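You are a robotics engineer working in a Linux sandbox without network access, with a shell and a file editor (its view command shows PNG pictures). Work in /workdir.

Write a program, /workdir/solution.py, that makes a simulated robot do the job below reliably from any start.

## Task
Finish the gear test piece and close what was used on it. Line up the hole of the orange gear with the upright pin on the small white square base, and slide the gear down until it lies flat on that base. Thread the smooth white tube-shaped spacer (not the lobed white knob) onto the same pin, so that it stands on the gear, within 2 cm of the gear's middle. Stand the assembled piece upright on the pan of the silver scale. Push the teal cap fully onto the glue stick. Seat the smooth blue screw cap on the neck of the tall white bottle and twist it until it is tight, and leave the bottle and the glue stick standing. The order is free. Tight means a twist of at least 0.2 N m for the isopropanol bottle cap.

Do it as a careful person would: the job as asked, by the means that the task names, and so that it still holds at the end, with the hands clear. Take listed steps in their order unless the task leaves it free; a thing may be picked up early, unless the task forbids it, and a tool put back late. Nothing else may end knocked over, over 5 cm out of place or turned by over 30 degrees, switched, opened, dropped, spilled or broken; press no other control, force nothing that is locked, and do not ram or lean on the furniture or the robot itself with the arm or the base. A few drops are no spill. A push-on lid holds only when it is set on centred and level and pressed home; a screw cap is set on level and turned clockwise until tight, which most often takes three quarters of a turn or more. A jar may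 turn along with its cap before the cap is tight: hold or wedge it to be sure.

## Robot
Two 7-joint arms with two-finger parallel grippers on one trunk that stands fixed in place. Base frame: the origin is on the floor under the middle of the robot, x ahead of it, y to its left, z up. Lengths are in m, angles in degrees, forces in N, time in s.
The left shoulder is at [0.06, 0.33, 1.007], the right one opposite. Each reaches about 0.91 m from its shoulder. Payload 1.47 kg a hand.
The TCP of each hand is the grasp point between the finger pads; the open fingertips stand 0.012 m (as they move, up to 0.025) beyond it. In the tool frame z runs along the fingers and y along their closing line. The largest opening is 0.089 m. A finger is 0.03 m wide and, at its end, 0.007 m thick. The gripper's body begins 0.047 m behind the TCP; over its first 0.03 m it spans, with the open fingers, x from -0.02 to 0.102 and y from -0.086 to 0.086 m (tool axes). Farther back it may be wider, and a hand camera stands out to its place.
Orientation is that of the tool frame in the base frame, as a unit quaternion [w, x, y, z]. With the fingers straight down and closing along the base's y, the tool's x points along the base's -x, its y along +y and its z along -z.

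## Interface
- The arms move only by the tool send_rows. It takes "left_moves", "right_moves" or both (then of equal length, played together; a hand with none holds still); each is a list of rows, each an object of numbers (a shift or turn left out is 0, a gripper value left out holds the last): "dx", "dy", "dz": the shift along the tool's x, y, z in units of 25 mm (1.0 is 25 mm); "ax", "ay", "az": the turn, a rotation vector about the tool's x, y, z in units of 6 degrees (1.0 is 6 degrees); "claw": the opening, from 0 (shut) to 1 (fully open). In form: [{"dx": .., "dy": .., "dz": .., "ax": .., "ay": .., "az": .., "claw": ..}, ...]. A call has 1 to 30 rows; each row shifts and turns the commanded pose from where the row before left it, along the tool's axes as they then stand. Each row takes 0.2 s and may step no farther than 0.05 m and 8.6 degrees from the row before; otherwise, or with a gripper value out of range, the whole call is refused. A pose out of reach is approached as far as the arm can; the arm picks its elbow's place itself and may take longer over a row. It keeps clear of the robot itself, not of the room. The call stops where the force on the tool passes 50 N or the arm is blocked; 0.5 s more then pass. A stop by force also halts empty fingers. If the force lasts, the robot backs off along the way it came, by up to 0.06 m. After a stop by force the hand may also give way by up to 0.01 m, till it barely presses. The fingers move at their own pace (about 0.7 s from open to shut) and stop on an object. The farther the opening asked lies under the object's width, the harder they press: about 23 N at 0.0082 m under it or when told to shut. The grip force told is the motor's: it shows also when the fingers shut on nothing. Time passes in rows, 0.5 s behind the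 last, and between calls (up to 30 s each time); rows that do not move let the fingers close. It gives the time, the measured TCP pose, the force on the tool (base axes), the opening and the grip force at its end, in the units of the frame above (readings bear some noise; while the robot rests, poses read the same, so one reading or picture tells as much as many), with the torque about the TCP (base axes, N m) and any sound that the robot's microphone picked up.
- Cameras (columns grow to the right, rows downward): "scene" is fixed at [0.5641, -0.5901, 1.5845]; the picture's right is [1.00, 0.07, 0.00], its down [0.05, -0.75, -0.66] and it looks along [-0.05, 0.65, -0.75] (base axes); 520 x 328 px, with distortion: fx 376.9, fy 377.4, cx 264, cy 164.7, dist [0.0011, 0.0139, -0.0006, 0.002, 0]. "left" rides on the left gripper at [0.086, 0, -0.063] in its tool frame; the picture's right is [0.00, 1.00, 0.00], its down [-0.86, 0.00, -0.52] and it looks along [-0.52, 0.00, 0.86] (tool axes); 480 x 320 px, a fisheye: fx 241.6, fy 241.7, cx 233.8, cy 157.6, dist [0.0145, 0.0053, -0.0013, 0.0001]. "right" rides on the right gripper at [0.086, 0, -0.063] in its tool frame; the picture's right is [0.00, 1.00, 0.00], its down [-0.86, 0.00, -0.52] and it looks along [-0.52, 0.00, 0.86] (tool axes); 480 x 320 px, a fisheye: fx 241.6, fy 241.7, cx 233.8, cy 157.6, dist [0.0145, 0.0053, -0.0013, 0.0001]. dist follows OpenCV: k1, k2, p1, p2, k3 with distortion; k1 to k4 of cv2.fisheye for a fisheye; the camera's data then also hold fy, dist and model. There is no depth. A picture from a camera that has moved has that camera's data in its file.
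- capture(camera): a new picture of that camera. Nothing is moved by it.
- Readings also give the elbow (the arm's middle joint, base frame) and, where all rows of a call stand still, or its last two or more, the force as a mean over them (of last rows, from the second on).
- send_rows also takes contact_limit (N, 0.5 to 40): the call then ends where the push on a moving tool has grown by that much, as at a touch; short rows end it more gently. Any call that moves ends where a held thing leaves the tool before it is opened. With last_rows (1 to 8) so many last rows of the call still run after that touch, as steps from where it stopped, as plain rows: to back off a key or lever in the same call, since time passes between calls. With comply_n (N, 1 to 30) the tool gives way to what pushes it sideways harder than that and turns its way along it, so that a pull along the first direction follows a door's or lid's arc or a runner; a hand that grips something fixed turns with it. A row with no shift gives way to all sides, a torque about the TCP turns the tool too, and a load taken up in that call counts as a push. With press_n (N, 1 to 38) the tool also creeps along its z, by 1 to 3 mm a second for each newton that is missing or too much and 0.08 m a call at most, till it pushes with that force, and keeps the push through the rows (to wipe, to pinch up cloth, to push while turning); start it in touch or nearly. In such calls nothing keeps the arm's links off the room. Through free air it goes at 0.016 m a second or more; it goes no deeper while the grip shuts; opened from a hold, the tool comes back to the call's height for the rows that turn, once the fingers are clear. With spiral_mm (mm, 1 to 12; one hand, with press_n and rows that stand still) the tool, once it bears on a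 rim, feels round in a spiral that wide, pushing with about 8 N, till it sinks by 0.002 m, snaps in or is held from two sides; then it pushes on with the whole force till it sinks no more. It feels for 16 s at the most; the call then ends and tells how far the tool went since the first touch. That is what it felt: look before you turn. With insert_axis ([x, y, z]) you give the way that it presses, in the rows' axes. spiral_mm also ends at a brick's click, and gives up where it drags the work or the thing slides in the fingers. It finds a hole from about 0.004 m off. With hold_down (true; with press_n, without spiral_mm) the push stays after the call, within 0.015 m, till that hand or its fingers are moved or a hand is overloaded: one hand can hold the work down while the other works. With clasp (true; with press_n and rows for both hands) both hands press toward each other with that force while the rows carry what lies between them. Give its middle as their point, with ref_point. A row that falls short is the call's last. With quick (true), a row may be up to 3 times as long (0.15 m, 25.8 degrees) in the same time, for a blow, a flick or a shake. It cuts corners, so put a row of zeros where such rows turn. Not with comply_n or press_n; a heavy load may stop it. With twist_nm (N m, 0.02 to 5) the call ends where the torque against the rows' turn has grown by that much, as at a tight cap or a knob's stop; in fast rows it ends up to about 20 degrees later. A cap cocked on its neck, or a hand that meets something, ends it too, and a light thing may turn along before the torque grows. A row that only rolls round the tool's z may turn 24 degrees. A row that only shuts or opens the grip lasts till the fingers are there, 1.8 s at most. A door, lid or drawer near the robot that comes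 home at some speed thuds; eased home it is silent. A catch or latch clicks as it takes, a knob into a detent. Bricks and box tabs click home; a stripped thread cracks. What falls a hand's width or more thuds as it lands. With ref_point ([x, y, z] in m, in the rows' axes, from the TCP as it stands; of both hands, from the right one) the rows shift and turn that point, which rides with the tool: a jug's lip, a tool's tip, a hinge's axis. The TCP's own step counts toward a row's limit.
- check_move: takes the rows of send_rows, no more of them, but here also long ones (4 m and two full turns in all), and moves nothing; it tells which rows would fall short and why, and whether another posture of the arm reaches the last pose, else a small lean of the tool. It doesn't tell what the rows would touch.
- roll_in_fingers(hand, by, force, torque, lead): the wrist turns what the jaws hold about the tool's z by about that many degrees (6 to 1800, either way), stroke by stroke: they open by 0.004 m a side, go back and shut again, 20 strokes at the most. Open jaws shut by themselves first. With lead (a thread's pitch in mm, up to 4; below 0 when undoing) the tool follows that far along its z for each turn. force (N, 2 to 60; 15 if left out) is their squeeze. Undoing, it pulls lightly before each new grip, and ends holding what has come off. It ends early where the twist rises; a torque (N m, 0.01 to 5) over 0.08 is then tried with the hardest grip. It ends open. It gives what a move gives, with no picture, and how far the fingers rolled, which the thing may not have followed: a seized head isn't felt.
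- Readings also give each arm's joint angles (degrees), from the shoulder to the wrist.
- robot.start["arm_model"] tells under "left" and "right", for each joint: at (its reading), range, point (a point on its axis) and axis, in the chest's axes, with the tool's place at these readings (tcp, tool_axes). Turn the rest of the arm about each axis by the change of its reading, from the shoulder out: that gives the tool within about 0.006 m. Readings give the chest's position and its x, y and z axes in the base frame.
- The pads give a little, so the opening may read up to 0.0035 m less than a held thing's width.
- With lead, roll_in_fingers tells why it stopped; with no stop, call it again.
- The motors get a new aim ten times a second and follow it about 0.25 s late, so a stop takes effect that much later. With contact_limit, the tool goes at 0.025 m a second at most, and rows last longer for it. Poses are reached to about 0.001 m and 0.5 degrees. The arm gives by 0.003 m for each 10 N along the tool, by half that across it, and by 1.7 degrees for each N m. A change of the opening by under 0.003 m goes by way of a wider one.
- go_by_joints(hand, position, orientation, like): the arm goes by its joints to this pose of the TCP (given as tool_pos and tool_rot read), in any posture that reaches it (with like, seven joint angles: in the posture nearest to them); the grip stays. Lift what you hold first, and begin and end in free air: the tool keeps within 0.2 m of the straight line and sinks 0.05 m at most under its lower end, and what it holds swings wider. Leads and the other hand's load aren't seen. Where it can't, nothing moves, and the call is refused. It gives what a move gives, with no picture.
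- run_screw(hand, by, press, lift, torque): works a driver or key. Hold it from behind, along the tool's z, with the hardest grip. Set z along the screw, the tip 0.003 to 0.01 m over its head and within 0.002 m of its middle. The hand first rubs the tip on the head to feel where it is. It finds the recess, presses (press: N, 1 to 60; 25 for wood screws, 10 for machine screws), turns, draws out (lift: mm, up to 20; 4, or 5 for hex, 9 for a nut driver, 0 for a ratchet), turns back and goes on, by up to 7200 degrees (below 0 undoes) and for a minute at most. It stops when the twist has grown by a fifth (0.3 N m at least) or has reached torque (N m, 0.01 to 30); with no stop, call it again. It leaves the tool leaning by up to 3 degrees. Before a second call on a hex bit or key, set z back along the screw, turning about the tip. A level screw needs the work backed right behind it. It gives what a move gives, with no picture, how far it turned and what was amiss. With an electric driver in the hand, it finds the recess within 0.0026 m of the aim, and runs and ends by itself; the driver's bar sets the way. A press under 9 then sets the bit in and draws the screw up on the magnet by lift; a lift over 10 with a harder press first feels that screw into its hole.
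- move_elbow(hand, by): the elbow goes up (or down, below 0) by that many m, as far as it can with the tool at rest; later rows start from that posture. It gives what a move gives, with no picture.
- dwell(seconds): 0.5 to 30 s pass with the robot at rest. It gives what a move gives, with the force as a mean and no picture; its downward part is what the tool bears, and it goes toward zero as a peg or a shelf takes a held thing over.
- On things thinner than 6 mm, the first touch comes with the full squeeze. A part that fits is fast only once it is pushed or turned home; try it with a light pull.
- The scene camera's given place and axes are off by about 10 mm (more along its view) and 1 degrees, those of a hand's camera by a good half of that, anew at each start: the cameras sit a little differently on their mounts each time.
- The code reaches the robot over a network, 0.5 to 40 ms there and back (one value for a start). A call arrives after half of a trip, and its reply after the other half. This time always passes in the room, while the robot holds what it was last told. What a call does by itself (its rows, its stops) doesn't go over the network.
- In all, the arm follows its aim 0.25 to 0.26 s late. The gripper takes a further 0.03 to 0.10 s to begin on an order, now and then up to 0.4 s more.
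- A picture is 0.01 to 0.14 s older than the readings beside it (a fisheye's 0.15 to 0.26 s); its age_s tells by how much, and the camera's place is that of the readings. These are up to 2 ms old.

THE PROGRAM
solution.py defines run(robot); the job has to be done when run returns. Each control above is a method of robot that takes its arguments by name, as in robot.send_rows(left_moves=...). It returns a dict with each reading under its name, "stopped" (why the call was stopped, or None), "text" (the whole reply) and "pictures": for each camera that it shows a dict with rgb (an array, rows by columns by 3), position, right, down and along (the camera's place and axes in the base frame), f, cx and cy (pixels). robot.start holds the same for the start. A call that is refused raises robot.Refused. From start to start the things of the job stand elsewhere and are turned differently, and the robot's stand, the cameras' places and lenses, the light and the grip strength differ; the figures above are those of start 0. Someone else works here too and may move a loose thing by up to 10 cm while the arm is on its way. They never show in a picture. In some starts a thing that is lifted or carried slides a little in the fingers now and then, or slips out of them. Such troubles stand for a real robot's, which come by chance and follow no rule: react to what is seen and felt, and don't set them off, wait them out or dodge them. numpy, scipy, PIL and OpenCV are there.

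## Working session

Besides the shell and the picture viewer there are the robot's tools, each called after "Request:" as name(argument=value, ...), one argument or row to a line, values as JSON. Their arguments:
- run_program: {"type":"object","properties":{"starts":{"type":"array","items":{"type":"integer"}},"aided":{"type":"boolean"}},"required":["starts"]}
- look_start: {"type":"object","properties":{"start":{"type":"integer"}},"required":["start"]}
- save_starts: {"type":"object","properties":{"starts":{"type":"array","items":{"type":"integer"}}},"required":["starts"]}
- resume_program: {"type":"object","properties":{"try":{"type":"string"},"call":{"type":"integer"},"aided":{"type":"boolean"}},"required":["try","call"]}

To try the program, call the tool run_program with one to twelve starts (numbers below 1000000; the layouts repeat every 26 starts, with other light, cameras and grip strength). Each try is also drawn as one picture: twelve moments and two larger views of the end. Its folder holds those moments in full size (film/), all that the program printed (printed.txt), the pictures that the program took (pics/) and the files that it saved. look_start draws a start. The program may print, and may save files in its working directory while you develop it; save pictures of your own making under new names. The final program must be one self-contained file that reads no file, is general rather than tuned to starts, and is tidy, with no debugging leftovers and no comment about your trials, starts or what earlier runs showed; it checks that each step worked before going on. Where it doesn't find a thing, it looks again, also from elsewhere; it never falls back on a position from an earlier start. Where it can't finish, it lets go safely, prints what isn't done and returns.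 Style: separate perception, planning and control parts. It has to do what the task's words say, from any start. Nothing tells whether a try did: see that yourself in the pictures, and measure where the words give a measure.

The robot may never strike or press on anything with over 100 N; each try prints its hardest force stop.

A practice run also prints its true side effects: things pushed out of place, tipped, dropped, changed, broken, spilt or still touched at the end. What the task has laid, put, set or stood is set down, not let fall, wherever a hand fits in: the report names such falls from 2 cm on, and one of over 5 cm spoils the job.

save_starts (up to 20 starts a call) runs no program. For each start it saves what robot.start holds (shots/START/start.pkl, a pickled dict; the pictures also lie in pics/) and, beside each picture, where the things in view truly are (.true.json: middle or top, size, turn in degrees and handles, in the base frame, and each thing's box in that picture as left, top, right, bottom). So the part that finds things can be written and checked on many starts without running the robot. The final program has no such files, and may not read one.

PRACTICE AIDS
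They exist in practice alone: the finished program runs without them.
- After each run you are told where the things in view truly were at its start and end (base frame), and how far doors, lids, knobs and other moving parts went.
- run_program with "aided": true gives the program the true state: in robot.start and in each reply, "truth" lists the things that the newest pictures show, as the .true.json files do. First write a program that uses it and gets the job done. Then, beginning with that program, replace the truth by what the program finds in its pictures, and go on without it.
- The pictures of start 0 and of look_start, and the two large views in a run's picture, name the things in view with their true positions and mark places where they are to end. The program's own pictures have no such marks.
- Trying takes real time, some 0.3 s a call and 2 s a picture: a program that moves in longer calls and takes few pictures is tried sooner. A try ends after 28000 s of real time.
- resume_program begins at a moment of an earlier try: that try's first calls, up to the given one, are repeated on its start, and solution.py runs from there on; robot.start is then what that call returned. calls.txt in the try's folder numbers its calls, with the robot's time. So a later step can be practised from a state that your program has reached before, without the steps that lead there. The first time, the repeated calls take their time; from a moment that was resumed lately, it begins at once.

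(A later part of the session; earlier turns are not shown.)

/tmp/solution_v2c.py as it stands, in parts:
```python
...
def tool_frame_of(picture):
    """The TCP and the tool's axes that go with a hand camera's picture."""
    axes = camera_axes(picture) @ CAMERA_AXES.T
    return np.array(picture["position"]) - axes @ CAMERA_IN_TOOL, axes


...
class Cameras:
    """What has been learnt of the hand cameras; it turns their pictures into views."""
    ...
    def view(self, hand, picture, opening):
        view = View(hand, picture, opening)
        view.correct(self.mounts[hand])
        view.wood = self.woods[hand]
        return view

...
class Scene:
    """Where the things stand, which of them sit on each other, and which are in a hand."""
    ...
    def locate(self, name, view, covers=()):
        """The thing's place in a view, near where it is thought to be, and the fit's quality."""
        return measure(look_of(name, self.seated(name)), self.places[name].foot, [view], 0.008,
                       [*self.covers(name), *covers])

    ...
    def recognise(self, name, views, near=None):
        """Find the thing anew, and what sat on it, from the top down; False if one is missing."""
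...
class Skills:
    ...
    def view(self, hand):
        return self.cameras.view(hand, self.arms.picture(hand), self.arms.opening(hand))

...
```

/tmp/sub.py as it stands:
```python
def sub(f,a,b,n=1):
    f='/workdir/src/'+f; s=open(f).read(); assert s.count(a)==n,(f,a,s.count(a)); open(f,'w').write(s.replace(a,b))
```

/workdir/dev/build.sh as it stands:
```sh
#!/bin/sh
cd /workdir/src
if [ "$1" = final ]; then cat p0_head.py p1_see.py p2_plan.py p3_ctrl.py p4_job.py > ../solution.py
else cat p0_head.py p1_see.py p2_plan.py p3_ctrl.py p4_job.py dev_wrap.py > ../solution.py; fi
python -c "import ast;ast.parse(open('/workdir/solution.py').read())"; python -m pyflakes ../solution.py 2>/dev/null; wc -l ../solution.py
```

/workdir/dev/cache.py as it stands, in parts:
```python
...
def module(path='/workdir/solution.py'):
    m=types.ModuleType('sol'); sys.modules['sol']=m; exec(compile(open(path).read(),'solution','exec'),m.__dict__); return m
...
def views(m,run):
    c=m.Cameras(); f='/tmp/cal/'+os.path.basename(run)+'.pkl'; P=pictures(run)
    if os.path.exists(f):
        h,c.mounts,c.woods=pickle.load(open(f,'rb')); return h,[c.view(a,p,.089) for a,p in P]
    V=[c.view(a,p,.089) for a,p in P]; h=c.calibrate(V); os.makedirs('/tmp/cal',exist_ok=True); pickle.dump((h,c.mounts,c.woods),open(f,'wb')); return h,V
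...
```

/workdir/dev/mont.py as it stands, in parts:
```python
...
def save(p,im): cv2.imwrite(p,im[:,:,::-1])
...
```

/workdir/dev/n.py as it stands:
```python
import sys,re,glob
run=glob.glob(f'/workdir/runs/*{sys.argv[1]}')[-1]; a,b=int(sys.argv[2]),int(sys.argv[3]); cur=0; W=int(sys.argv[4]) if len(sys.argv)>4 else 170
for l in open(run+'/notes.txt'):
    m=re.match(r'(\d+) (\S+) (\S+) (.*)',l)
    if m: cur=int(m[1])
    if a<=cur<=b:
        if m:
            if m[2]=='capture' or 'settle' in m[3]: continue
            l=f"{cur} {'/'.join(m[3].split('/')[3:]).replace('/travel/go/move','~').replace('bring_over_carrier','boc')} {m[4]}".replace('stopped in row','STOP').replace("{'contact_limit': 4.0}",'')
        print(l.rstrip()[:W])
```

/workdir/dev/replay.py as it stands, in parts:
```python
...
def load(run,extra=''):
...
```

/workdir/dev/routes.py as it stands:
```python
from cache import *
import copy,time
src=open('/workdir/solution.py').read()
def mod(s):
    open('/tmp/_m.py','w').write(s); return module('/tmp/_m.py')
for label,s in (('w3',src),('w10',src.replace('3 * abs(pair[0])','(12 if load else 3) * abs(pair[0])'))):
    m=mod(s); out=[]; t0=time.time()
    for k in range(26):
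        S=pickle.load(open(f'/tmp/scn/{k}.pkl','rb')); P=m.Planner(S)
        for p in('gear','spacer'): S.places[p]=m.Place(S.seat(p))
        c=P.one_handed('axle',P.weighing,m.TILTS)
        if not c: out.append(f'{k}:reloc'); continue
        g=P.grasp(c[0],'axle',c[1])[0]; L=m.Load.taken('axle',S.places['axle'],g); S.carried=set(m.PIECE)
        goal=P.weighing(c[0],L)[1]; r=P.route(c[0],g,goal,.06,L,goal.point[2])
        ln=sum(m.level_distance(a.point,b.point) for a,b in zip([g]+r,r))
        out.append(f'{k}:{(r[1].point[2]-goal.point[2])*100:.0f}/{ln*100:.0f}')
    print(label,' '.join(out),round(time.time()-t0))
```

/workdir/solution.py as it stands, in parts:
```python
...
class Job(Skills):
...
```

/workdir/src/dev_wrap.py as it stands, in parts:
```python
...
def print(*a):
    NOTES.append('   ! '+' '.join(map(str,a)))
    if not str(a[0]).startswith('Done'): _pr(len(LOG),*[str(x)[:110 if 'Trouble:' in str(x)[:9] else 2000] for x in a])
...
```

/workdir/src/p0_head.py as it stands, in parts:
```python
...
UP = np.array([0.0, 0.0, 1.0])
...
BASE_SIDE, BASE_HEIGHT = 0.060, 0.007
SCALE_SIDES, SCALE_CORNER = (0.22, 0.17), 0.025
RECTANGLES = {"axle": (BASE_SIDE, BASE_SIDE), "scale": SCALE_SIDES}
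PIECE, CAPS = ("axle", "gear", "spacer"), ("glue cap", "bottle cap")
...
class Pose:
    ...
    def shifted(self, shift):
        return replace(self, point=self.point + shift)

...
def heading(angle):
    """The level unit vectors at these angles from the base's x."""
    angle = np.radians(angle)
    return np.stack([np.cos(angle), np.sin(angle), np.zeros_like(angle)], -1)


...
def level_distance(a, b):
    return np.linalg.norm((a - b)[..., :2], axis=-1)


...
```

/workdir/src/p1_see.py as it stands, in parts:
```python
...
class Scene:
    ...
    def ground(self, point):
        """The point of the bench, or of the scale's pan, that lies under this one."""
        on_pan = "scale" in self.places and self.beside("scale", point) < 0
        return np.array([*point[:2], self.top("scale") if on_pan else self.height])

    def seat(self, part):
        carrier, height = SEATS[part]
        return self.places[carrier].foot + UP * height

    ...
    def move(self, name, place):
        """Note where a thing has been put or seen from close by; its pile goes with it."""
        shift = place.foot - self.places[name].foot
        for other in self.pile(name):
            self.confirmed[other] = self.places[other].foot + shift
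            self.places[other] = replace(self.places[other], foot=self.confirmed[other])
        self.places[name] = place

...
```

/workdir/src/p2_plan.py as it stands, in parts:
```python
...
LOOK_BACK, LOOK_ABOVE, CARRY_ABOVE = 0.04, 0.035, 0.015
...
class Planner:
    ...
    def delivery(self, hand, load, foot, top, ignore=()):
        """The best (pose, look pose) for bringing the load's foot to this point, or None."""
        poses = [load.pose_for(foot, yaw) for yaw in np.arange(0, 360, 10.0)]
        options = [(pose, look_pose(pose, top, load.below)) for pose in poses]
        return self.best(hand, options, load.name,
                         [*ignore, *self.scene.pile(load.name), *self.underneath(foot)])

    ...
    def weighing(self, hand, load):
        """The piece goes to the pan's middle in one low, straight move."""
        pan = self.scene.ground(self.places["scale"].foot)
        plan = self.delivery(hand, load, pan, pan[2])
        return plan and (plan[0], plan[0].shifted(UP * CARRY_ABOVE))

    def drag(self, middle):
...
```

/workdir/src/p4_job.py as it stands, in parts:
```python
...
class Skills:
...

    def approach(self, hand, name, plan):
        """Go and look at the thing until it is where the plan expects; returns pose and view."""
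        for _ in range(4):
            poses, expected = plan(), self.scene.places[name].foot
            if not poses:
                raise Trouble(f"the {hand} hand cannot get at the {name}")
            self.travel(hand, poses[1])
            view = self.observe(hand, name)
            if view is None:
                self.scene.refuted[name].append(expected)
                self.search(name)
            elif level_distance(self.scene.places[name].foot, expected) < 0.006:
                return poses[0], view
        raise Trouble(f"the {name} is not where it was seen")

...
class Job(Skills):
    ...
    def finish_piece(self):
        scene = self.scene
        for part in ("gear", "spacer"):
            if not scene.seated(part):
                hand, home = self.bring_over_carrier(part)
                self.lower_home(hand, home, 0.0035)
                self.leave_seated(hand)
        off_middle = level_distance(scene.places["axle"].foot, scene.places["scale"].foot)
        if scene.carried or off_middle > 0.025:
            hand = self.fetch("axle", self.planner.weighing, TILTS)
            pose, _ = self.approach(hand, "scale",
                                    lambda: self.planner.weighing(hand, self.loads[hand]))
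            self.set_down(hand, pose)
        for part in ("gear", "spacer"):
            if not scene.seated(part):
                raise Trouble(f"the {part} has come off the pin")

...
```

Request:
run_program(
  starts=[2049,2050,2051,2052,2053,2054,2055,2056,2057,2058,2059,2060],
)

```text
start 2049: the program ran to its end; ended at 342 s after 250 calls; force stops 0; side effects: none; picture: runs/050_start2049/film.png
truly, at the start (base frame, m): printed gear middle [0.484, 0.293, 0.768], turned 81.0 degrees; test axle foot top [0.599, 0.287, 0.767], turned 14.0 degrees; printed spacer middle [0.621, 0.157, 0.772], turned -154.0 degrees; printed test axle middle [0.599, 0.287, 0.782], turned 14.0 degrees; kitchen scale pan top [0.808, -0.15, 0.778], turned -90.0 degrees; glue stick middle [0.626, 0.061, 0.803], turned 91.0 degrees; isopropanol bottle middle [0.584, -0.364, 0.851], turned 103.0 degrees; glue stick cap middle [0.5, 0.23, 0.774], turned -90.0 degrees; isopropanol bottle cap middle [0.55, -0.25, 0.768], turned -90.0 degrees
truly, at the end (base frame, m): printed gear middle [0.788, -0.149, 0.794], turned 127.0 degrees; test axle foot top [0.788, -0.15, 0.785], turned 10.0 degrees; printed spacer middle [0.788, -0.149, 0.814], turned 173.0 degrees; printed test axle middle [0.788, -0.15, 0.8], turned 10.0 degrees; kitchen scale pan top [0.808, -0.15, 0.778], turned -90.0 degrees; glue stick middle [0.627, 0.061, 0.803], turned 91.0 degrees; isopropanol bottle middle [0.587, -0.365, 0.851], turned 81.0 degrees; isopropanol bottle cap middle [0.587, -0.365, 0.939], turned 18.0 degrees
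truly, parts that move: kitchen scale tare button slides from 0 (shut) to 2 (open) mm: -0 at the start, -0 to -0 on the way, -0 at the end; filament dryer key slides from 0 (shut) to 3 (open) mm: -0 at the start, -0 to -0 on the way, -0 at the end
Done: the test piece, assembled and on the scale
Done: the cap on the glue stick
Done: the cap tight on the bottle

start 2050: the program ran to its end; ended at 422 s after 309 calls; force stops 0; side effects: none; picture: runs/050_start2050/film.png
truly, at the start (base frame, m): printed gear middle [0.452, 0.188, 0.768], turned 68.0 degrees; test axle foot top [0.54, 0.051, 0.767], turned 125.0 degrees; printed spacer middle [0.459, 0.003, 0.772], turned 67.0 degrees; printed test axle middle [0.54, 0.051, 0.782], turned 125.0 degrees; kitchen scale pan top [0.708, -0.1, 0.778], turned -90.0 degrees; glue stick middle [0.339, 0.339, 0.803], turned 121.0 degrees; isopropanol bottle middle [0.372, 0.028, 0.851], turned -45.0 degrees; glue stick cap middle [0.4, 0.28, 0.774], turned -90.0 degrees; isopropanol bottle cap middle [0.45, -0.2, 0.768], turned -90.0 degrees; kitchen scale tare button middle [0.604, -0.155, 0.779], slid to -0.0 (shut 0.0, open 0.002); usb stick middle [0.575, 0.34, 0.764], turned -70.0 degrees; sponge middle [0.6, 0.19, 0.776]; printed knob middle [0.61, -0.23, 0.772], turned 12.0 degrees; kitchen scale middle [0.69, -0.1, 0.769], turned -90.0 degrees
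truly, at the end (base frame, m): printed gear middle [0.688, -0.1, 0.794], turned -64.0 degrees; test axle foot top [0.688, -0.1, 0.785], turned 20.0 degrees; printed spacer middle [0.689, -0.1, 0.814], turned -61.0 degrees; printed test axle middle [0.688, -0.1, 0.8], turned 20.0 degrees; kitchen scale pan top [0.708, -0.1, 0.778], turned -90.0 degrees; glue stick middle [0.34, 0.339, 0.803], turned 121.0 degrees; isopropanol bottle middle [0.367, -0.084, 0.851], turned -74.0 degrees; glue stick cap middle [0.34, 0.339, 0.842], turned -49.0 degrees; sanding block middle [0.585, 0.52, 0.775], turned -95.0 degrees
truly, parts that move: kitchen scale tare button slides from 0 (shut) to 2 (open) mm: -0 at the start, -0 to -0 on the way, -0 at the end
Trouble: the right hand cannot get at the spacer
Done: the test piece, assembled and on the scale
Done: the cap on the glue stick
Done: the cap tight on the bottle

start 2051: the program ran to its end; ended at 333 s after 241 calls; force stops 0; side effects: none; picture: runs/050_start2051/film.png
truly, at the start (base frame, m): printed gear middle [0.45, 0.057, 0.768], turned 75.0 degrees; test axle foot top [0.556, -0.045, 0.767], turned 68.0 degrees; printed spacer middle [0.406, 0.191, 0.772], turned 102.0 degrees; printed test axle middle [0.556, -0.045, 0.782], turned 68.0 degrees; kitchen scale pan top [0.758, -0.1, 0.778], turned -90.0 degrees; glue stick middle [0.552, 0.18, 0.803], turned 54.0 degrees; isopropanol bottle middle [0.587, -0.303, 0.851], turned 85.0 degrees; glue stick cap middle [0.45, 0.28, 0.774], turned -90.0 degrees; isopropanol bottle cap middle [0.5, -0.2, 0.768], turned -90.0 degrees; sponge middle [0.65, 0.19, 0.776]
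truly, at the end (base frame, m): printed gear middle [0.739, -0.099, 0.794], turned 120.0 degrees; test axle foot top [0.739, -0.098, 0.785], turned 110.0 degrees; printed spacer middle [0.738, -0.098, 0.814], turned 135.0 degrees; printed test axle middle [0.739, -0.098, 0.8], turned 110.0 degrees; kitchen scale pan top [0.758, -0.1, 0.778], turned -90.0 degrees; glue stick middle [0.553, 0.179, 0.803], turned 55.0 degrees; isopropanol bottle middle [0.585, -0.304, 0.851], turned 75.0 degrees; isopropanol bottle cap middle [0.585, -0.304, 0.939], turned -14.0 degrees
truly, parts that move: kitchen scale tare button slides from 0 (shut) to 2 (open) mm: -0 at the start, -0 to -0 on the way, -0 at the end; filament dryer key slides from 0 (shut) to 3 (open) mm: -0 at the start, -0 to -0 on the way, -0 at the end
Done: the test piece, assembled and on the scale
Done: the cap on the glue stick
Done: the cap tight on the bottle

start 2052: the program ran to its end; ended at 377 s after 276 calls; force stops 0; side effects: none; picture: runs/050_start2052/film.png
truly, at the start (base frame, m): printed gear middle [0.415, 0.16, 0.768], turned -82.0 degrees; test axle foot top [0.576, 0.025, 0.767], turned 32.0 degrees; printed spacer middle [0.478, 0.14, 0.772], turned -41.0 degrees; printed test axle middle [0.576, 0.025, 0.782], turned 32.0 degrees; kitchen scale pan top [0.758, -0.15, 0.778], turned -90.0 degrees; glue stick middle [0.527, 0.128, 0.803], turned -164.0 degrees; isopropanol bottle middle [0.48, -0.064, 0.851], turned -7.0 degrees; glue stick cap middle [0.45, 0.23, 0.774], turned -90.0 degrees; isopropanol bottle cap middle [0.5, -0.25, 0.768], turned -90.0 degrees
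truly, at the end (base frame, m): printed gear middle [0.724, -0.151, 0.794], turned 76.0 degrees; test axle foot top [0.724, -0.152, 0.785], turned -70.0 degrees; printed spacer middle [0.724, -0.151, 0.814], turned -32.0 degrees; printed test axle middle [0.724, -0.152, 0.8], turned -70.0 degrees; kitchen scale pan top [0.758, -0.15, 0.778], turned -90.0 degrees; glue stick middle [0.529, 0.127, 0.803], turned -164.0 degrees; isopropanol bottle middle [0.482, -0.066, 0.851], turned -38.0 degrees
truly, parts that move: kitchen scale tare button slides from 0 (shut) to 2 (open) mm: -0 at the start, -0 to -0 on the way, -0 at the end
Trouble: the move was stopped: stopped in row 11 (right hand): the held thing left the tool; the commanded pose is now the measured one
Done: the test piece, assembled and on the scale
Done: the cap on the glue stick
Done: the cap tight on the bottle

start 2053: the program ran to its end; ended at 351 s after 257 calls; force stops 0; side effects: none; picture: runs/050_start2053/film.png
truly, at the start (base frame, m): printed gear middle [0.414, -0.057, 0.768], turned 134.0 degrees; test axle foot top [0.49, 0.09, 0.767], turned 7.0 degrees; printed spacer middle [0.508, -0.151, 0.772], turned -19.0 degrees; printed test axle middle [0.49, 0.09, 0.782], turned 7.0 degrees; kitchen scale pan top [0.708, -0.1, 0.778], turned -90.0 degrees; glue stick middle [0.323, 0.285, 0.803], turned 1.0 degrees; isopropanol bottle middle [0.365, -0.158, 0.851], turned 69.0 degrees; glue stick cap middle [0.4, 0.28, 0.774], turned -90.0 degrees; sponge middle [0.6, 0.19, 0.776]; usb stick middle [0.575, 0.34, 0.764], turned -70.0 degrees; isopropanol bottle cap middle [0.45, -0.2, 0.768], turned -90.0 degrees; peeled brim middle [0.685, 0.235, 0.76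], turned -162.0 degrees; slipped failed print middle [0.71, 0.112, 0.774], turned -90.0 degrees
truly, at the end (base frame, m): printed gear middle [0.69, -0.098, 0.794], turned -99.0 degrees; test axle foot top [0.69, -0.098, 0.785], turned 20.0 degrees; printed spacer middle [0.691, -0.098, 0.814], turned 143.0 degrees; printed test axle middle [0.69, -0.098, 0.8], turned 20.0 degrees; kitchen scale pan top [0.708, -0.1, 0.778], turned -90.0 degrees; glue stick middle [0.324, 0.285, 0.803], turned 1.0 degrees; isopropanol bottle middle [0.366, -0.159, 0.851], turned 43.0 degrees; glue stick cap middle [0.324, 0.285, 0.842], turned -100.0 degrees; isopropanol bottle cap middle [0.366, -0.159, 0.939], turned 111.0 degrees; sanding block middle [0.585, 0.52, 0.775], turned -95.0 degrees
truly, parts that move: kitchen scale tare button slides from 0 (shut) to 2 (open) mm: -0 at the start, -0 to -0 on the way, -0 at the end
Done: the test piece, assembled and on the scale
Done: the cap on the glue stick
Done: the cap tight on the bottle

start 2054: the program ran to its end; ended at 348 s after 253 calls; force stops 0; side effects: none; picture: runs/050_start2054/film.png
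truly, at the start (base frame, m): printed gear middle [0.572, 0.132, 0.768], turned 91.0 degrees; test axle foot top [0.624, -0.076, 0.767], turned -74.0 degrees; printed spacer middle [0.447, 0.176, 0.772], turned 162.0 degrees; printed test axle middle [0.624, -0.076, 0.782], turned -74.0 degrees; kitchen scale pan top [0.808, -0.1, 0.778], turned -90.0 degrees; glue stick middle [0.413, 0.102, 0.803], turned 135.0 degrees; isopropanol bottle middle [0.587, -0.285, 0.851], turned 164.0 degrees; isopropanol bottle cap middle [0.55, -0.2, 0.768], turned -90.0 degrees; glue stick cap middle [0.5, 0.28, 0.774], turned -90.0 degrees
truly, at the end (base frame, m): printed gear middle [0.789, -0.1, 0.794], turned 102.0 degrees; test axle foot top [0.789, -0.1, 0.785], turned -70.0 degrees; printed spacer middle [0.789, -0.1, 0.814], turned -124.0 degrees; printed test axle middle [0.789, -0.1, 0.8], turned -70.0 degrees; kitchen scale pan top [0.808, -0.1, 0.778], turned -90.0 degrees; glue stick middle [0.414, 0.101, 0.803], turned 135.0 degrees; isopropanol bottle middle [0.59, -0.286, 0.851], turned 143.0 degrees; isopropanol bottle cap middle [0.59, -0.286, 0.939], turned 5.0 degrees
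truly, parts that move: kitchen scale tare button slides from 0 (shut) to 2 (open) mm: -0 at the start, -0 to -0 on the way, -0 at the end; filament dryer key slides from 0 (shut) to 3 (open) mm: -0 at the start, -0 to -0 on the way, -0 at the end
Done: the test piece, assembled and on the scale
Done: the cap on the glue stick
Done: the cap tight on the bottle

start 2055: the program ran to its end; ended at 460 s after 327 calls; force stops 0; side effects: none; picture: runs/050_start2055/film.png
truly, at the start (base frame, m): printed gear middle [0.515, 0.195, 0.768], turned -104.0 degrees; test axle foot top [0.578, -0.022, 0.767], turned 98.0 degrees; printed spacer middle [0.372, -0.197, 0.772], turned 132.0 degrees; printed test axle middle [0.578, -0.022, 0.782], turned 98.0 degrees; kitchen scale pan top [0.758, -0.1, 0.778], turned -90.0 degrees; glue stick middle [0.414, 0.387, 0.803], turned -96.0 degrees; isopropanol bottle middle [0.454, 0.068, 0.851], turned 177.0 degrees; isopropanol bottle cap middle [0.5, -0.2, 0.768], turned -90.0 degrees; kitchen scale tare button middle [0.654, -0.155, 0.779], slid to -0.0 (shut 0.0, open 0.002); glue stick cap middle [0.45, 0.28, 0.774], turned -90.0 degrees; printed knob middle [0.66, -0.23, 0.772], turned 12.0 degrees; kitchen scale middle [0.74, -0.1, 0.769], turned -90.0 degrees
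truly, at the end (base frame, m): printed gear middle [0.739, -0.1, 0.794], turned -44.0 degrees; test axle foot top [0.741, -0.1, 0.785], turned 110.0 degrees; printed spacer middle [0.74, -0.099, 0.814], turned 149.0 degrees; printed test axle middle [0.741, -0.1, 0.8], turned 110.0 degrees; kitchen scale pan top [0.758, -0.1, 0.778], turned -90.0 degrees; glue stick middle [0.415, 0.387, 0.803], turned -96.0 degrees; isopropanol bottle middle [0.456, 0.071, 0.851], turned 161.0 degrees; glue stick cap middle [0.415, 0.387, 0.842], turned -69.0 degrees
truly, parts that move: kitchen scale tare button slides from 0 (shut) to 2 (open) mm: -0 at the start, -0 to -0 on the way, -0 at the end
Trouble: the move was stopped: stopped in row 20 (right hand): the held thing left the tool; the commanded pose is now the measured one
Trouble: the spacer is not where it should be
Trouble: the spacer had to be stood up
Done: the test piece, assembled and on the scale
Done: the cap on the glue stick
Done: the cap tight on the bottle

start 2056: the program ran to its end; ended at 316 s after 229 calls; force stops 0; side effects: none; picture: runs/050_start2056/film.png
truly, at the start (base frame, m): printed gear middle [0.42, 0.335, 0.768], turned 47.0 degrees; test axle foot top [0.517, 0.055, 0.767], turned -71.0 degrees; printed spacer middle [0.475, 0.171, 0.772], turned 0.0 degrees; printed test axle middle [0.517, 0.055, 0.782], turned -71.0 degrees; kitchen scale pan top [0.758, -0.15, 0.778], turned -90.0 degrees; glue stick middle [0.557, 0.437, 0.803], turned -30.0 degrees; isopropanol bottle middle [0.516, -0.122, 0.851], turned -15.0 degrees; isopropanol bottle cap middle [0.5, -0.25, 0.768], turned -90.0 degrees; glue stick cap middle [0.45, 0.23, 0.774], turned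 -90.0 degrees; kitchen scale tare button middle [0.654, -0.205, 0.779], slid to -0.0 (shut 0.0, open 0.002)
truly, at the end (base frame, m): printed gear middle [0.74, -0.149, 0.794], turned 8.0 degrees; test axle foot top [0.74, -0.149, 0.785], turned -80.0 degrees; printed spacer middle [0.741, -0.149, 0.814], turned 11.0 degrees; printed test axle middle [0.74, -0.149, 0.8], turned -80.0 degrees; kitchen scale pan top [0.758, -0.15, 0.778], turned -90.0 degrees; glue stick middle [0.558, 0.437, 0.803], turned -30.0 degrees; isopropanol bottle middle [0.519, -0.121, 0.851], turned -33.0 degrees; glue stick cap middle [0.558, 0.437, 0.842], turned -70.0 degrees
truly, parts that move: kitchen scale tare button slides from 0 (shut) to 2 (open) mm: -0 at the start, -0 to -0 on the way, -0 at the end
Done: the test piece, assembled and on the scale
Done: the cap on the glue stick
Done: the cap tight on the bottle

start 2057: the program ran to its end; ended at 363 s after 267 calls; force stops 0; side effects: none; picture: runs/050_start2057/film.png
truly, at the start (base frame, m): printed gear middle [0.423, 0.166, 0.768], turned 164.0 degrees; test axle foot top [0.529, 0.194, 0.767], turned -167.0 degrees; printed spacer middle [0.487, 0.024, 0.772], turned -154.0 degrees; printed test axle middle [0.529, 0.194, 0.782], turned -167.0 degrees; kitchen scale pan top [0.808, -0.1, 0.778], turned -90.0 degrees; glue stick middle [0.615, 0.402, 0.803], turned 127.0 degrees; isopropanol bottle middle [0.606, 0.068, 0.851], turned -7.0 degrees; glue stick cap middle [0.5, 0.28, 0.774], turned -90.0 degrees; isopropanol bottle cap middle [0.55, -0.2, 0.768], turned -90.0 degrees
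truly, at the end (base frame, m): printed gear middle [0.788, -0.098, 0.794], turned 175.0 degrees; test axle foot top [0.788, -0.099, 0.785], turned -160.0 degrees; printed spacer middle [0.789, -0.099, 0.814], turned -136.0 degrees; printed test axle middle [0.788, -0.099, 0.8], turned -160.0 degrees; kitchen scale pan top [0.808, -0.1, 0.778], turned -90.0 degrees; glue stick middle [0.616, 0.402, 0.803], turned 127.0 degrees; isopropanol bottle middle [0.609, 0.065, 0.851], turned -40.0 degrees; glue stick cap middle [0.616, 0.402, 0.842], turned -70.0 degrees
truly, parts that move: kitchen scale tare button slides from 0 (shut) to 2 (open) mm: -0 at the start, -0 to -0 on the way, -0 at the end
Done: the test piece, assembled and on the scale
Done: the cap on the glue stick
Done: the cap tight on the bottle

start 2058: the program ran to its end; ended at 373 s after 267 calls; force stops 0; side effects: none; picture: runs/050_start2058/film.png
truly, at the start (base frame, m): printed gear middle [0.586, 0.338, 0.768], turned 48.0 degrees; test axle foot top [0.608, 0.24, 0.767], turned 79.0 degrees; printed spacer middle [0.453, -0.016, 0.772], turned -115.0 degrees; printed test axle middle [0.608, 0.24, 0.782], turned 79.0 degrees; kitchen scale pan top [0.808, -0.15, 0.778], turned -90.0 degrees; glue stick middle [0.421, 0.057, 0.803], turned 123.0 degrees; isopropanol bottle middle [0.584, -0.008, 0.851], turned 64.0 degrees; isopropanol bottle cap middle [0.55, -0.25, 0.768], turned -90.0 degrees
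truly, at the end (base frame, m): printed gear middle [0.789, -0.149, 0.794], turned -141.0 degrees; test axle foot top [0.789, -0.15, 0.785], turned -170.0 degrees; printed spacer middle [0.789, -0.149, 0.814], turned 65.0 degrees; printed test axle middle [0.789, -0.15, 0.8], turned -170.0 degrees; kitchen scale pan top [0.808, -0.15, 0.778], turned -90.0 degrees; glue stick middle [0.422, 0.057, 0.803], turned 123.0 degrees; isopropanol bottle middle [0.584, -0.011, 0.851], turned 46.0 degrees
truly, parts that move: kitchen scale tare button slides from 0 (shut) to 2 (open) mm: -0 at the start, -0 to -0 on the way, -0 at the end
Done: the test piece, assembled and on the scale
Done: the cap on the glue stick
Done: the cap tight on the bottle

start 2059: the program ran to its end; ended at 370 s after 274 calls; force stops 0; side effects: none; picture: runs/050_start2059/film.png
truly, at the start (base frame, m): printed gear middle [0.357, -0.059, 0.768], turned 46.0 degrees; test axle foot top [0.363, 0.187, 0.767], turned 150.0 degrees; printed spacer middle [0.336, 0.017, 0.772], turned 40.0 degrees; printed test axle middle [0.363, 0.187, 0.782], turned 150.0 degrees; kitchen scale pan top [0.708, -0.1, 0.778], turned -90.0 degrees; glue stick middle [0.443, 0.156, 0.803], turned -55.0 degrees; isopropanol bottle middle [0.384, -0.254, 0.851], turned -177.0 degrees; isopropanol bottle cap middle [0.45, -0.2, 0.768], turned -90.0 degrees; glue stick cap middle [0.4, 0.28, 0.774], turned -90.0 degrees; kitchen scale tare button middle [0.604, -0.155, 0.779], slid to -0.0 (shut 0.0, open 0.002); sponge middle [0.6, 0.19, 0.776]; printed knob middle [0.61, -0.23, 0.772], turned 12.0 degrees
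truly, at the end (base frame, m): printed gear middle [0.689, -0.098, 0.794], turned -132.0 degrees; test axle foot top [0.689, -0.1, 0.785], turned 20.0 degrees; printed spacer middle [0.69, -0.099, 0.814], turned -100.0 degrees; printed test axle middle [0.689, -0.1, 0.8], turned 20.0 degrees; kitchen scale pan top [0.708, -0.1, 0.778], turned -90.0 degrees; glue stick middle [0.444, 0.155, 0.803], turned -55.0 degrees; isopropanol bottle middle [0.385, -0.255, 0.851], turned 161.0 degrees; isopropanol bottle cap middle [0.385, -0.255, 0.939], turned 86.0 degrees; sanding block middle [0.585, 0.52, 0.775], turned -95.0 degrees
truly, parts that move: kitchen scale tare button slides from 0 (shut) to 2 (open) mm: -0 at the start, -0 to -0 on the way, -0 at the end
Done: the test piece, assembled and on the scale
Done: the cap on the glue stick
Done: the cap tight on the bottle

start 2060: the program ran to its end; ended at 369 s after 267 calls; force stops 0; side effects: none; picture: runs/050_start2060/film.png
truly, at the start (base frame, m): printed gear middle [0.314, 0.218, 0.768], turned 77.0 degrees; test axle foot top [0.369, -0.002, 0.767], turned 164.0 degrees; printed spacer middle [0.375, -0.147, 0.772], turned -66.0 degrees; printed test axle middle [0.369, -0.002, 0.782], turned 164.0 degrees; kitchen scale pan top [0.708, -0.1, 0.778], turned -90.0 degrees; glue stick middle [0.465, 0.281, 0.803], turned 130.0 degrees; isopropanol bottle middle [0.505, 0.074, 0.851], turned 135.0 degrees; glue stick cap middle [0.4, 0.28, 0.774], turned -90.0 degrees; isopropanol bottle cap middle [0.45, -0.2, 0.768], turned -90.0 degrees; kitchen scale tare button middle [0.604, -0.155, 0.779], slid to -0.0 (shut 0.0, open 0.002); usb stick middle [0.575, 0.34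, 0.764], turned -70.0 degrees; sponge middle [0.6, 0.19, 0.776]; printed knob middle [0.61, -0.23, 0.772], turned 12.0 degrees; kitchen scale middle [0.69, -0.1, 0.769], turned -90.0 degrees
truly, at the end (base frame, m): printed gear middle [0.69, -0.101, 0.794], turned -6.0 degrees; test axle foot top [0.69, -0.101, 0.785], turned 110.0 degrees; printed spacer middle [0.69, -0.101, 0.814], turned -131.0 degrees; printed test axle middle [0.69, -0.101, 0.8], turned 110.0 degrees; kitchen scale pan top [0.708, -0.1, 0.778], turned -90.0 degrees; glue stick middle [0.466, 0.28, 0.803], turned 130.0 degrees; isopropanol bottle middle [0.508, 0.074, 0.851], turned 119.0 degrees; glue stick cap middle [0.466, 0.28, 0.842], turned -140.0 degrees; sanding block middle [0.585, 0.52, 0.775], turned -95.0 degrees
truly, parts that move: kitchen scale tare button slides from 0 (shut) to 2 (open) mm: -0 at the start, -0 to -0 on the way, -0 at the end
Trouble: the move was stopped: stopped in row 15 (right hand): the held thing left the tool; the commanded pose is now the measured one
Done: the test piece, assembled and on the scale
Done: the cap on the glue stick
Done: the cap tight on the bottle
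```

```bash
cd /workdir; python - <<'E'
import json,glob
for f in ['shots/2042/pics/000_scene.true.json']:
    t=json.load(open(f))
    for x in (t if isinstance(t,list) else t['things']):
        if 'scale' in x['name'] or 'goal' in x['name'] or 'axle' in x['name']: print(json.dumps(x)[:420])
E
```

```text
{"name": "test axle foot", "top": [0.555, 0.106, 0.767], "size": [0.06, 0.06], "yaw": -146.0}
{"name": "printed test axle", "centre": [0.555, 0.106, 0.782], "size": [0.06, 0.06, 0.045], "yaw": -146.0, "tilt": 0, "foot_top_z": [0.76, 0.805], "box": [290, 180, 312, 200]}
{"name": "kitchen scale pan", "top": [0.758, -0.05, 0.778], "size": [0.146, 0.14], "yaw": -90.0}
{"name": "kitchen scale tare button", "centre": [0.654, -0.105, 0.779], "handles": [[0.654, -0.105, 0.781]], "moves": "slides", "axis": [0.0, 0.0, -1.0], "now": -0.0, "shut_open": [0.0, 0.002], "box": [266, 241, 272, 248]}
```

View /workdir/runs/050_start2052/film.png

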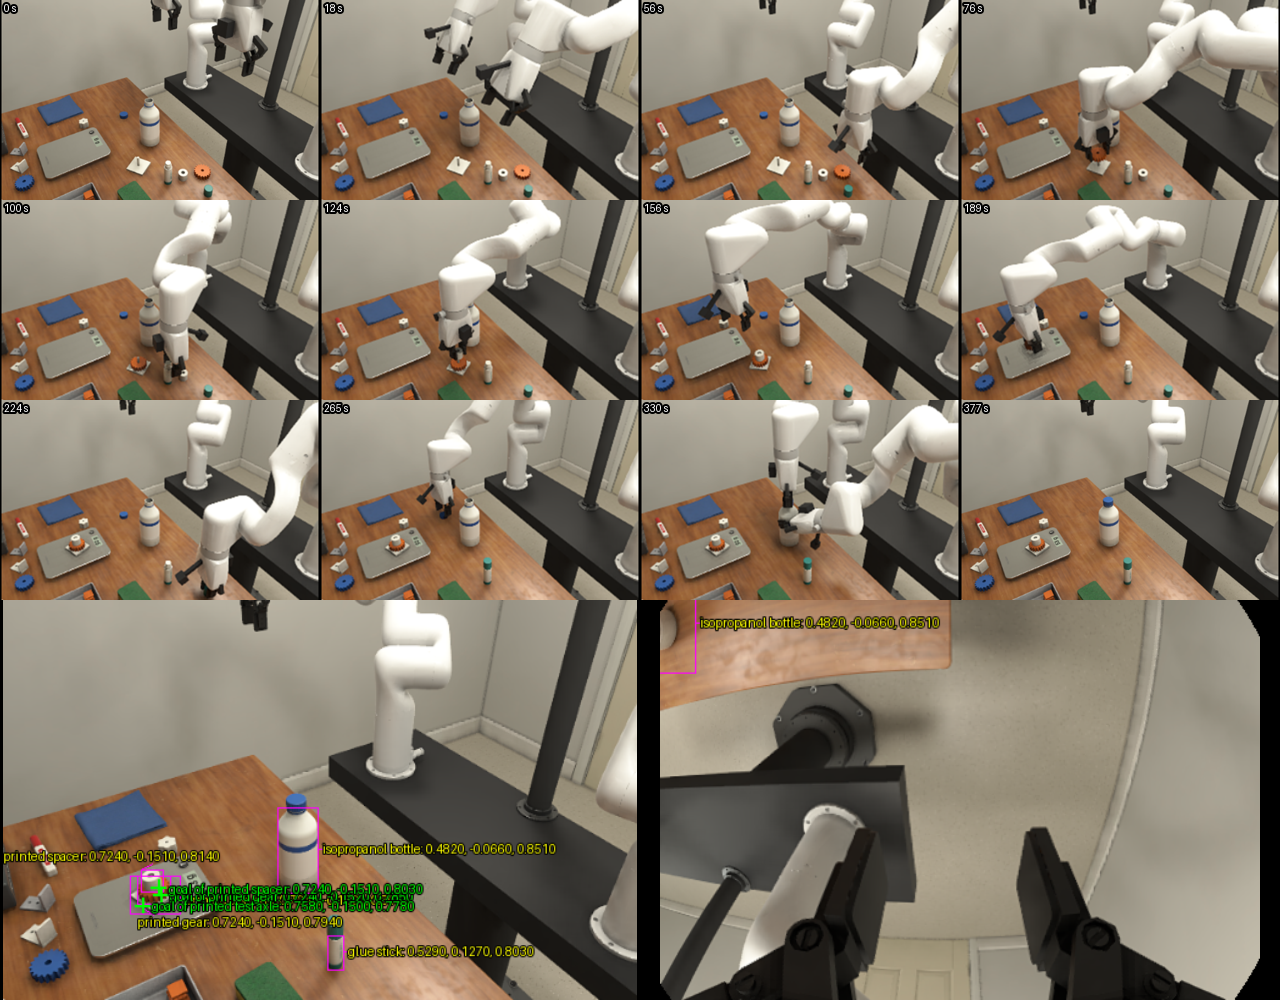

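```bash
cd /workdir; dev/build.sh; cat >> solution.py <<'E'
_att=Job.attempt
Job.attempt=lambda s,step,things: _att(s,step,things) if 'spacer' in things or not things else True
E
```

```text
2040 ../solution.py
```

Request:
run_program(
  starts=[2052],
)

```text
start 2052: the program ran to its end; ended at 166 s after 118 calls; force stops 0; side effects: none; picture: runs/051_start2052/film.png
truly, at the start (base frame, m): printed gear middle [0.415, 0.16, 0.768], turned -82.0 degrees; test axle foot top [0.576, 0.025, 0.767], turned 32.0 degrees; printed spacer middle [0.478, 0.14, 0.772], turned -41.0 degrees; printed test axle middle [0.576, 0.025, 0.782], turned 32.0 degrees; kitchen scale pan top [0.758, -0.15, 0.778], turned -90.0 degrees; glue stick middle [0.527, 0.128, 0.803], turned -164.0 degrees; isopropanol bottle middle [0.48, -0.064, 0.851], turned -7.0 degrees; glue stick cap middle [0.45, 0.23, 0.774], turned -90.0 degrees; isopropanol bottle cap middle [0.5, -0.25, 0.768], turned -90.0 degrees
truly, at the end (base frame, m): printed gear middle [0.741, -0.148, 0.794], turned -123.0 degrees; test axle foot top [0.74, -0.148, 0.785], turned 100.0 degrees; printed spacer middle [0.74, -0.148, 0.814], turned 135.0 degrees; printed test axle middle [0.74, -0.148, 0.8], turned 100.0 degrees; kitchen scale pan top [0.758, -0.15, 0.778], turned -90.0 degrees; glue stick middle [0.527, 0.128, 0.803], turned -164.0 degrees; isopropanol bottle middle [0.48, -0.064, 0.851], turned -7.0 degrees
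truly, parts that move: kitchen scale tare button slides from 0 (shut) to 2 (open) mm: -0 at the start, -0 to -0 on the way, -0 at the end
```

```bash
cd /workdir; python dev/n.py 051_start2052 105 175 150 | grep -v "measure \(gear\|axle\) [23]" | tail -48
```

```text
107 fetch/pick/grip/shut_on/set_opening  | r t148.4 [0.5751, 0.0245, 0.7843] F[-0.2, -0.6, 1.0] Tz0.02 w0.0601 j7 65.3
108 approach~  | r t152.5 [0.7382, -0.1509, 0.8186] F[0.2, -0.1, -0.3] Tz0.06 w0.0601 j7 -9.0
   # measure scale 1 q 0.73 [ 735.5 -151.   760.3] [-2.78 -0.85]
111 set_down/go/move  | r t155.0 [0.7396, -0.1499, 0.8143] F[-0.1, -0.5, 0.8] Tz0.02 w0.0601 j7 -8.5
112 set_down/descend/feel_towards  | r t156.9 [0.7394, -0.1479, 0.802] F[-1.1, 0.1, 0.3] Tz0.0 w0.0601 j7 -8.5  STOP 7 (right hand): the force on the 
113 set_down/release/set_opening  | r t157.8 [0.7394, -0.1479, 0.802] F[0.3, -0.3, 0.1] Tz0.02 w0.0784 j7 -8.5
114 set_down/release/rise  | r t159.3 [0.7392, -0.1486, 0.8613] F[-0.1, 1.1, 0.5] Tz-0.01 w0.0784 j7 -7.0
115 set_down/confirm  | r t160.5 [0.7001, -0.1552, 0.8759] F[0.1, 0.4, 0.2] Tz-0.03 w0.0784 j7 -11.0
   # measure spacer 1 q 0.90 [ 738.8 -148.7  801.3] [-0.31 -0.74]
   ! Done: the test piece, assembled and on the scale
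   ! Done: the cap on the glue stick
   ! Done: the cap tight on the bottle
118 travel/go/move  | r t166.2 [0.3083, -0.5504, 1.1083] F[0.3, 0.6, 0.9] Tz0.0 w0.0784 j7 -4.2
```

```bash
cd /workdir/dev; cat > /tmp/e.py <<'E'
import sys; sys.path.insert(0,'/workdir/dev')
from cache import *
m=module('/tmp/solution_v2c.py'); run='/workdir/runs/050_start2052'
h,V=views(m,run); c=m.Cameras(); _,c.mounts,c.woods=pickle.load(open('/tmp/cal/050_start2052.pkl','rb'))
S=m.Scene(h); S.recognise('scale',V); print(S.places['scale'])
ims=[]
for f in sorted(glob.glob(run+'/pics/*_right.json')):
    d=json.load(open(f)); p,a=m.tool_frame_of(d)
    if p[0]>.64:
        d['rgb']=np.array(Image.open(f[:-4]+'png').convert('RGB')); v=c.view('right',d,.06)
        pl,q=S.locate('scale',v); print(f[-14:],p.round(3),pl.foot.round(4),round(pl.yaw),round(q,2)); ims.append(d['rgb'])
Image.fromarray(np.hstack(ims[-3:])).save('/tmp/a.png')
E
OMP_NUM_THREADS=1 python /tmp/e.py
```

```text
Place(foot=array([ 0.7383119 , -0.15011294,  0.76022281]), yaw=np.float64(0.02642147256402203))
136_right.json [ 0.667 -0.063  0.94 ] [ 0.7399 -0.1504  0.7602] 180 1.0
139_right.json [ 0.686 -0.107  0.94 ] [ 0.7398 -0.1505  0.7602] 0 0.93
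145_right.json [ 0.651 -0.048  0.859] [ 0.7392 -0.1502  0.7602] 0 0.77
161_right.json [ 0.737 -0.152  0.814] [ 0.7399 -0.1506  0.7602] 0 0.55
164_right.json [ 0.732 -0.151  0.817] [ 0.7387 -0.1509  0.7602] 0 0.65
167_right.json [ 0.724 -0.15   0.815] [ 0.7393 -0.1508  0.7602] 180 0.64
175_right.json [ 0.686 -0.164  0.876] [ 0.7397 -0.1506  0.7602] 0 0.9
```

View /tmp/a.png

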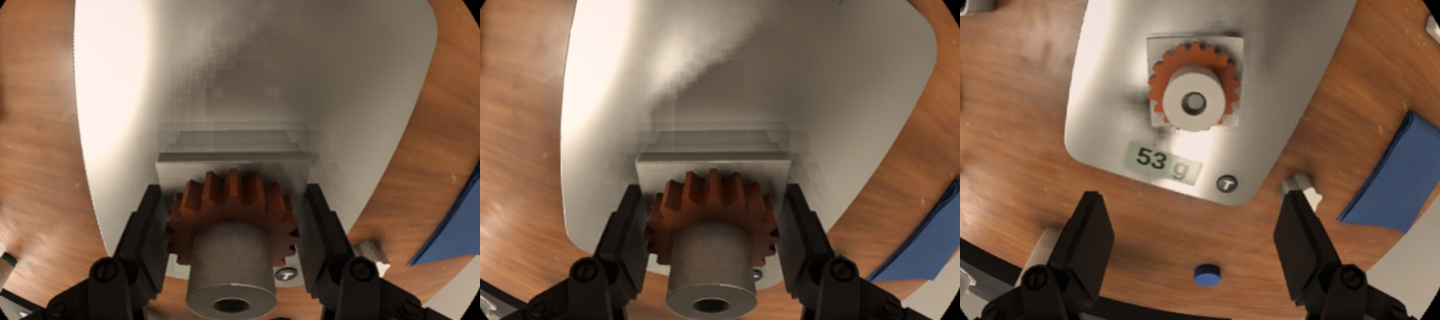

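```bash
cd /workdir; cat runs/0[2-5]*/notes.txt | grep "measure scale 1 " | python -c "
import sys,re,numpy as np
A=np.array([[float(x) for x in re.findall(r'-?\d+\.?\d*',l.split(' q ')[1])] for l in sys.stdin])
print(len(A)); print(np.percentile(A[:,0],[0,2,10,50]), np.percentile(np.abs(A[:,4]),[50,90,98,100]),np.percentile(np.abs(A[:,5]),[50,90,100]))
print(A[A[:,0]<.55])"; sed -n 364,476p src/p1_see.py
```

```text
91
[0.69 0.69 0.75 0.93] [0.94  1.85  2.342 2.78 ] [0.92 1.62 2.24]
[]

class OutlineFit:
    """Fits a thing's edges to views, first by a grid search and then to a fraction of a pixel."""

    def __init__(self, look, views, covers=()):
        edges, self.period, self.on_any_shade = look.edges, look.period, look.on_any_shade
        self.views = [(view, view.without(view.open_pixels, covers)) for view in views]
        self.points = np.concatenate([edge.points for edge in edges])
        self.tangents = np.concatenate([outline_tangents(edge.points) for edge in edges])
        self.owners = np.repeat(np.eye(len(edges)), [len(edge.points) for edge in edges], axis=0)
        self.mixes = self.owners @ [edge.mix for edge in edges]
        self.faces = self.owners @ [edge.faces for edge in edges]
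        self.lean = Rotation.from_euler("y", look.lean, degrees=True).as_matrix()

    def samples(self, foot, yaw):
        """For each view: which edge points it shows, their places and outward picture normals."""
        turn = yaw_turn(yaw) @ self.lean
        points, tangents = foot + self.points @ turn.T, self.tangents @ turn.T
        walls = np.cross(tangents, turn[:, 2])
        for view, mask in self.views:
            pixels = view.project(points)
            along = unit(view.project(points + 1e-4 * tangents) - pixels)
            sights = unit(view.point - points)
            facing = np.column_stack([np.sum(walls * sights, -1), sights @ turn[:, 2]])
            shown = read(mask, pixels[None], cv2.INTER_NEAREST)[0] > 0
            shown &= (sights[:, 2] > 0.45) & np.any(self.faces * facing > (0.025, 0.3), -1)
            if shown.any():
                yield view, shown, points[shown], along[shown, ::-1] * [-1, 1]

    def contrast(self, view, pixels, normals, mixes, span):
        """The fall of the colour mix across the edge, and the brightness there."""
        inner, outer = (read(view.colour, pixels + side * span * normals) for side in (-1, 1))
        brightness = 30.0 + np.mean(inner + outer, -1) / 2
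        if self.on_any_shade:
            return 0.6 * np.linalg.norm(inner - outer, axis=-1), brightness
        return np.sum((inner - outer) * mixes, -1), brightness

    def coarse(self, foot, shifts):
        """The (foot, yaw), over these shifts and all yaws, at which the edges stand out most."""
        best = (-np.inf, foot, 0.0)
        step = np.degrees(0.0016 / np.linalg.norm(self.points[:, :2], axis=-1).max()) + 0.5
        for yaw in np.arange(0.0, max(self.period, step), step):
            total, count = np.zeros(len(shifts)), 1
            for view, shown, points, normals in self.samples(foot, yaw):
                pixels = view.project(points + shifts[:, None])
                fall, level = self.contrast(view, pixels, normals, self.mixes[shown], 1.3)
                total, count = total + np.tanh(6 * fall / level).sum(1), count + len(points)
            if total.max() / count > best[0]:
                best = (total.max() / count, foot + shifts[total.argmax()], yaw)
        return best[1:]

    def edge_offsets(self, view, pixels, normals, mixes):
        """How far outward, in pixels, each point's edge lies, and how clear it is (0 to 1)."""
        steps = np.arange(-2.5, 2.51, 0.25)
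        across = pixels + steps[:, None, None] * normals
        fall, level = self.contrast(view, across, normals, mixes, 0.8)
        peak, steepest = fall.argmax(0), fall.max(0)
        top = np.maximum(fall - 0.7 * steepest, 0.0) * (np.abs(steps[:, None] - steps[peak]) < 1.3)
        clear = ramp(steepest / level.mean(0), 0.025, 0.09) * (peak > 0) * (peak < len(steps) - 1)
        return steps @ top / (top.sum(0) + 1e-9), clear

    def fine(self, foot, yaw, free_height=False):
        """The fitted place and the share of the outline that was found there.

        Blur makes an edge look a little wider or narrower than it is, so each edge may swell,
        unless the height is wanted: that shows only in the edges' size.
        """
        stiffness = np.diag([0.3, 0.3, 0.01 if free_height else 1e6, 0.01 if self.period else 1e6]
                            + [1e6 if free_height else 6.0] * self.owners.shape[1])
        swells, quality = np.zeros(self.owners.shape[1]), 0.0
        for tolerance in (1.5, 1.0, 0.7, 0.5, 0.5):
            found = []
            for view, shown, points, normals in self.samples(foot, yaw):
                pixels = view.project(points)
                nudges = [*(0.001 * np.eye(3)), np.radians(1.0) * np.cross(UP, points - foot)]
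                slopes = [np.sum((view.project(points + nudge) - pixels) * normals, -1)
                          for nudge in nudges]
                found.append((np.column_stack([*slopes, self.owners[shown]]),
                              *self.edge_offsets(view, pixels, normals, self.mixes[shown])))
            if sum(len(rows) for rows, _, _ in found) < 0.25 * len(self.points):
                return Place(foot, yaw), 0.0
            rows, offsets, clears = map(np.concatenate, zip(*found))
            weights = clears / (1 + ((offsets - rows[:, 4:] @ swells) / tolerance) ** 2)
            weighted = rows.T * weights
            step = np.linalg.solve(weighted @ rows + stiffness, weighted @ offsets)
            foot, yaw, swells = foot + 0.001 * step[:3], yaw + step[3], step[4:]
            quality = np.mean(clears * (np.abs(offsets - rows @ step) < 1.0))
        return Place(foot, yaw), quality


def outline_tangents(points):
    """Unit tangents of a closed outline, each from the nearer neighbours only."""
    ahead = np.roll(points, -1, 0) - points
    links = unit(ahead) * (np.linalg.norm(ahead, axis=-1, keepdims=True)
                           < 1.3 * np.median(np.linalg.norm(ahead, axis=-1)) + 0.001)
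    return unit(links + np.roll(links, 1, 0))


def shift_grid(reach, step, *directions):
    ticks = np.arange(-reach, reach + step / 2, step)
    return np.array(list(product(ticks, repeat=len(directions)))) @ np.array(directions)


def solid(name, foot):
    """Points whose hull is the thing, taken as an upright cylinder."""
    ring = foot + circle(SHAPES[name].radius, 16)
    return np.vstack([ring, ring + UP * SHAPES[name].height])


def measure(look, foot, views, reach, covers=()):
    """The place, within reach of this foot, that best fits the edges, and the fit's quality."""
    fit = OutlineFit(look, views, covers)
    return fit.fine(*fit.coarse(foot, shift_grid(reach, max(0.001, reach / 8), *np.eye(3)[:2])))
```

```bash
cd /workdir; python - <<'E'
import sys; sys.path.insert(0,'/tmp')
from sub import sub
sub('p0_head.py','''SCALE_SIDES, SCALE_CORNER = (0.22, 0.17), 0.025
''','''SCALE_SIDES, SCALE_CORNER, PAN_OFFSET = (0.22, 0.17), 0.025, 0.018
''')
sub('p1_see.py','''    def seat(self, part):
''','''    def pan(self):
        """The middle of the scale's pan; the display takes up the end that faces the robot."""
        foot, length = self.places["scale"].foot, heading(self.places["scale"].yaw)
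        return self.ground(foot + PAN_OFFSET * np.sign(length @ foot) * length)

    def seat(self, part):
''')
sub('p2_plan.py','''        """The piece goes to the pan's middle in one low, straight move."""
        pan = self.scene.ground(self.places["scale"].foot)
        plan = self.delivery(hand, load, pan, pan[2])
        return plan and (plan[0], plan[0].shifted(UP * CARRY_ABOVE))
''','''        """The piece goes in one low move to the pan's middle, or as near as is in reach."""
        for aim in np.linspace(self.scene.pan(), self.scene.ground(self.places["scale"].foot), 3):
            if plan := self.delivery(hand, load, aim, aim[2]):
                return plan[0], plan[0].shifted(UP * CARRY_ABOVE)
        return None
''')
sub('p4_job.py','''    def approach(self, hand, name, plan):''','''    def approach(self, hand, name, plan, tolerance=0.006):''')
sub('p4_job.py','''expected) < 0.006:''','''expected) < tolerance:''')
sub('p4_job.py','''        off_middle = level_distance(scene.places["axle"].foot, scene.places["scale"].foot)
        if scene.carried or off_middle > 0.025:
''','''        if scene.carried or level_distance(scene.places["axle"].foot, scene.pan()) > 0.035:
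''')
sub('p4_job.py','''                                    lambda: self.planner.weighing(hand, self.loads[hand]))
''','''                                    lambda: self.planner.weighing(hand, self.loads[hand]), 0.015)
''')
E
dev/build.sh final; awk 'length>100' solution.py; cd dev; sed -i "s/^for label,s in .*/for label,s in (('now',src),):/; s/out.append(f'{k}:{(r/out.append(f'{k}:{c[0][0]}{c[1]:.0f},{m.level_distance(L.place_at(goal).foot,S.pan())*1e3:.0f},{(r/" routes.py; OMP_NUM_THREADS=1 python routes.py
```

```text
1984 ../solution.py
now 0:r12,18,0/17 1:r12,0,0/20 2:r0,9,0/31 3:r12,18,4/56 4:reloc 5:r0,0,2/60 6:r0,0,0/43 7:r22,0,0/38 8:r12,0,0/32 9:r12,0,0/18 10:r12,0,0/23 11:r12,0,2/49 12:r12,0,0/24 13:r12,0,0/36 14:r12,0,0/26 15:r0,0,0/23 16:reloc 17:r12,0,0/41 18:r12,0,0/18 19:r12,0,0/25 20:l12,18,0/47 21:reloc 22:r0,0,0/23 23:r12,0,0/21 24:r0,9,0/25 25:r0,0,0/29 3
```

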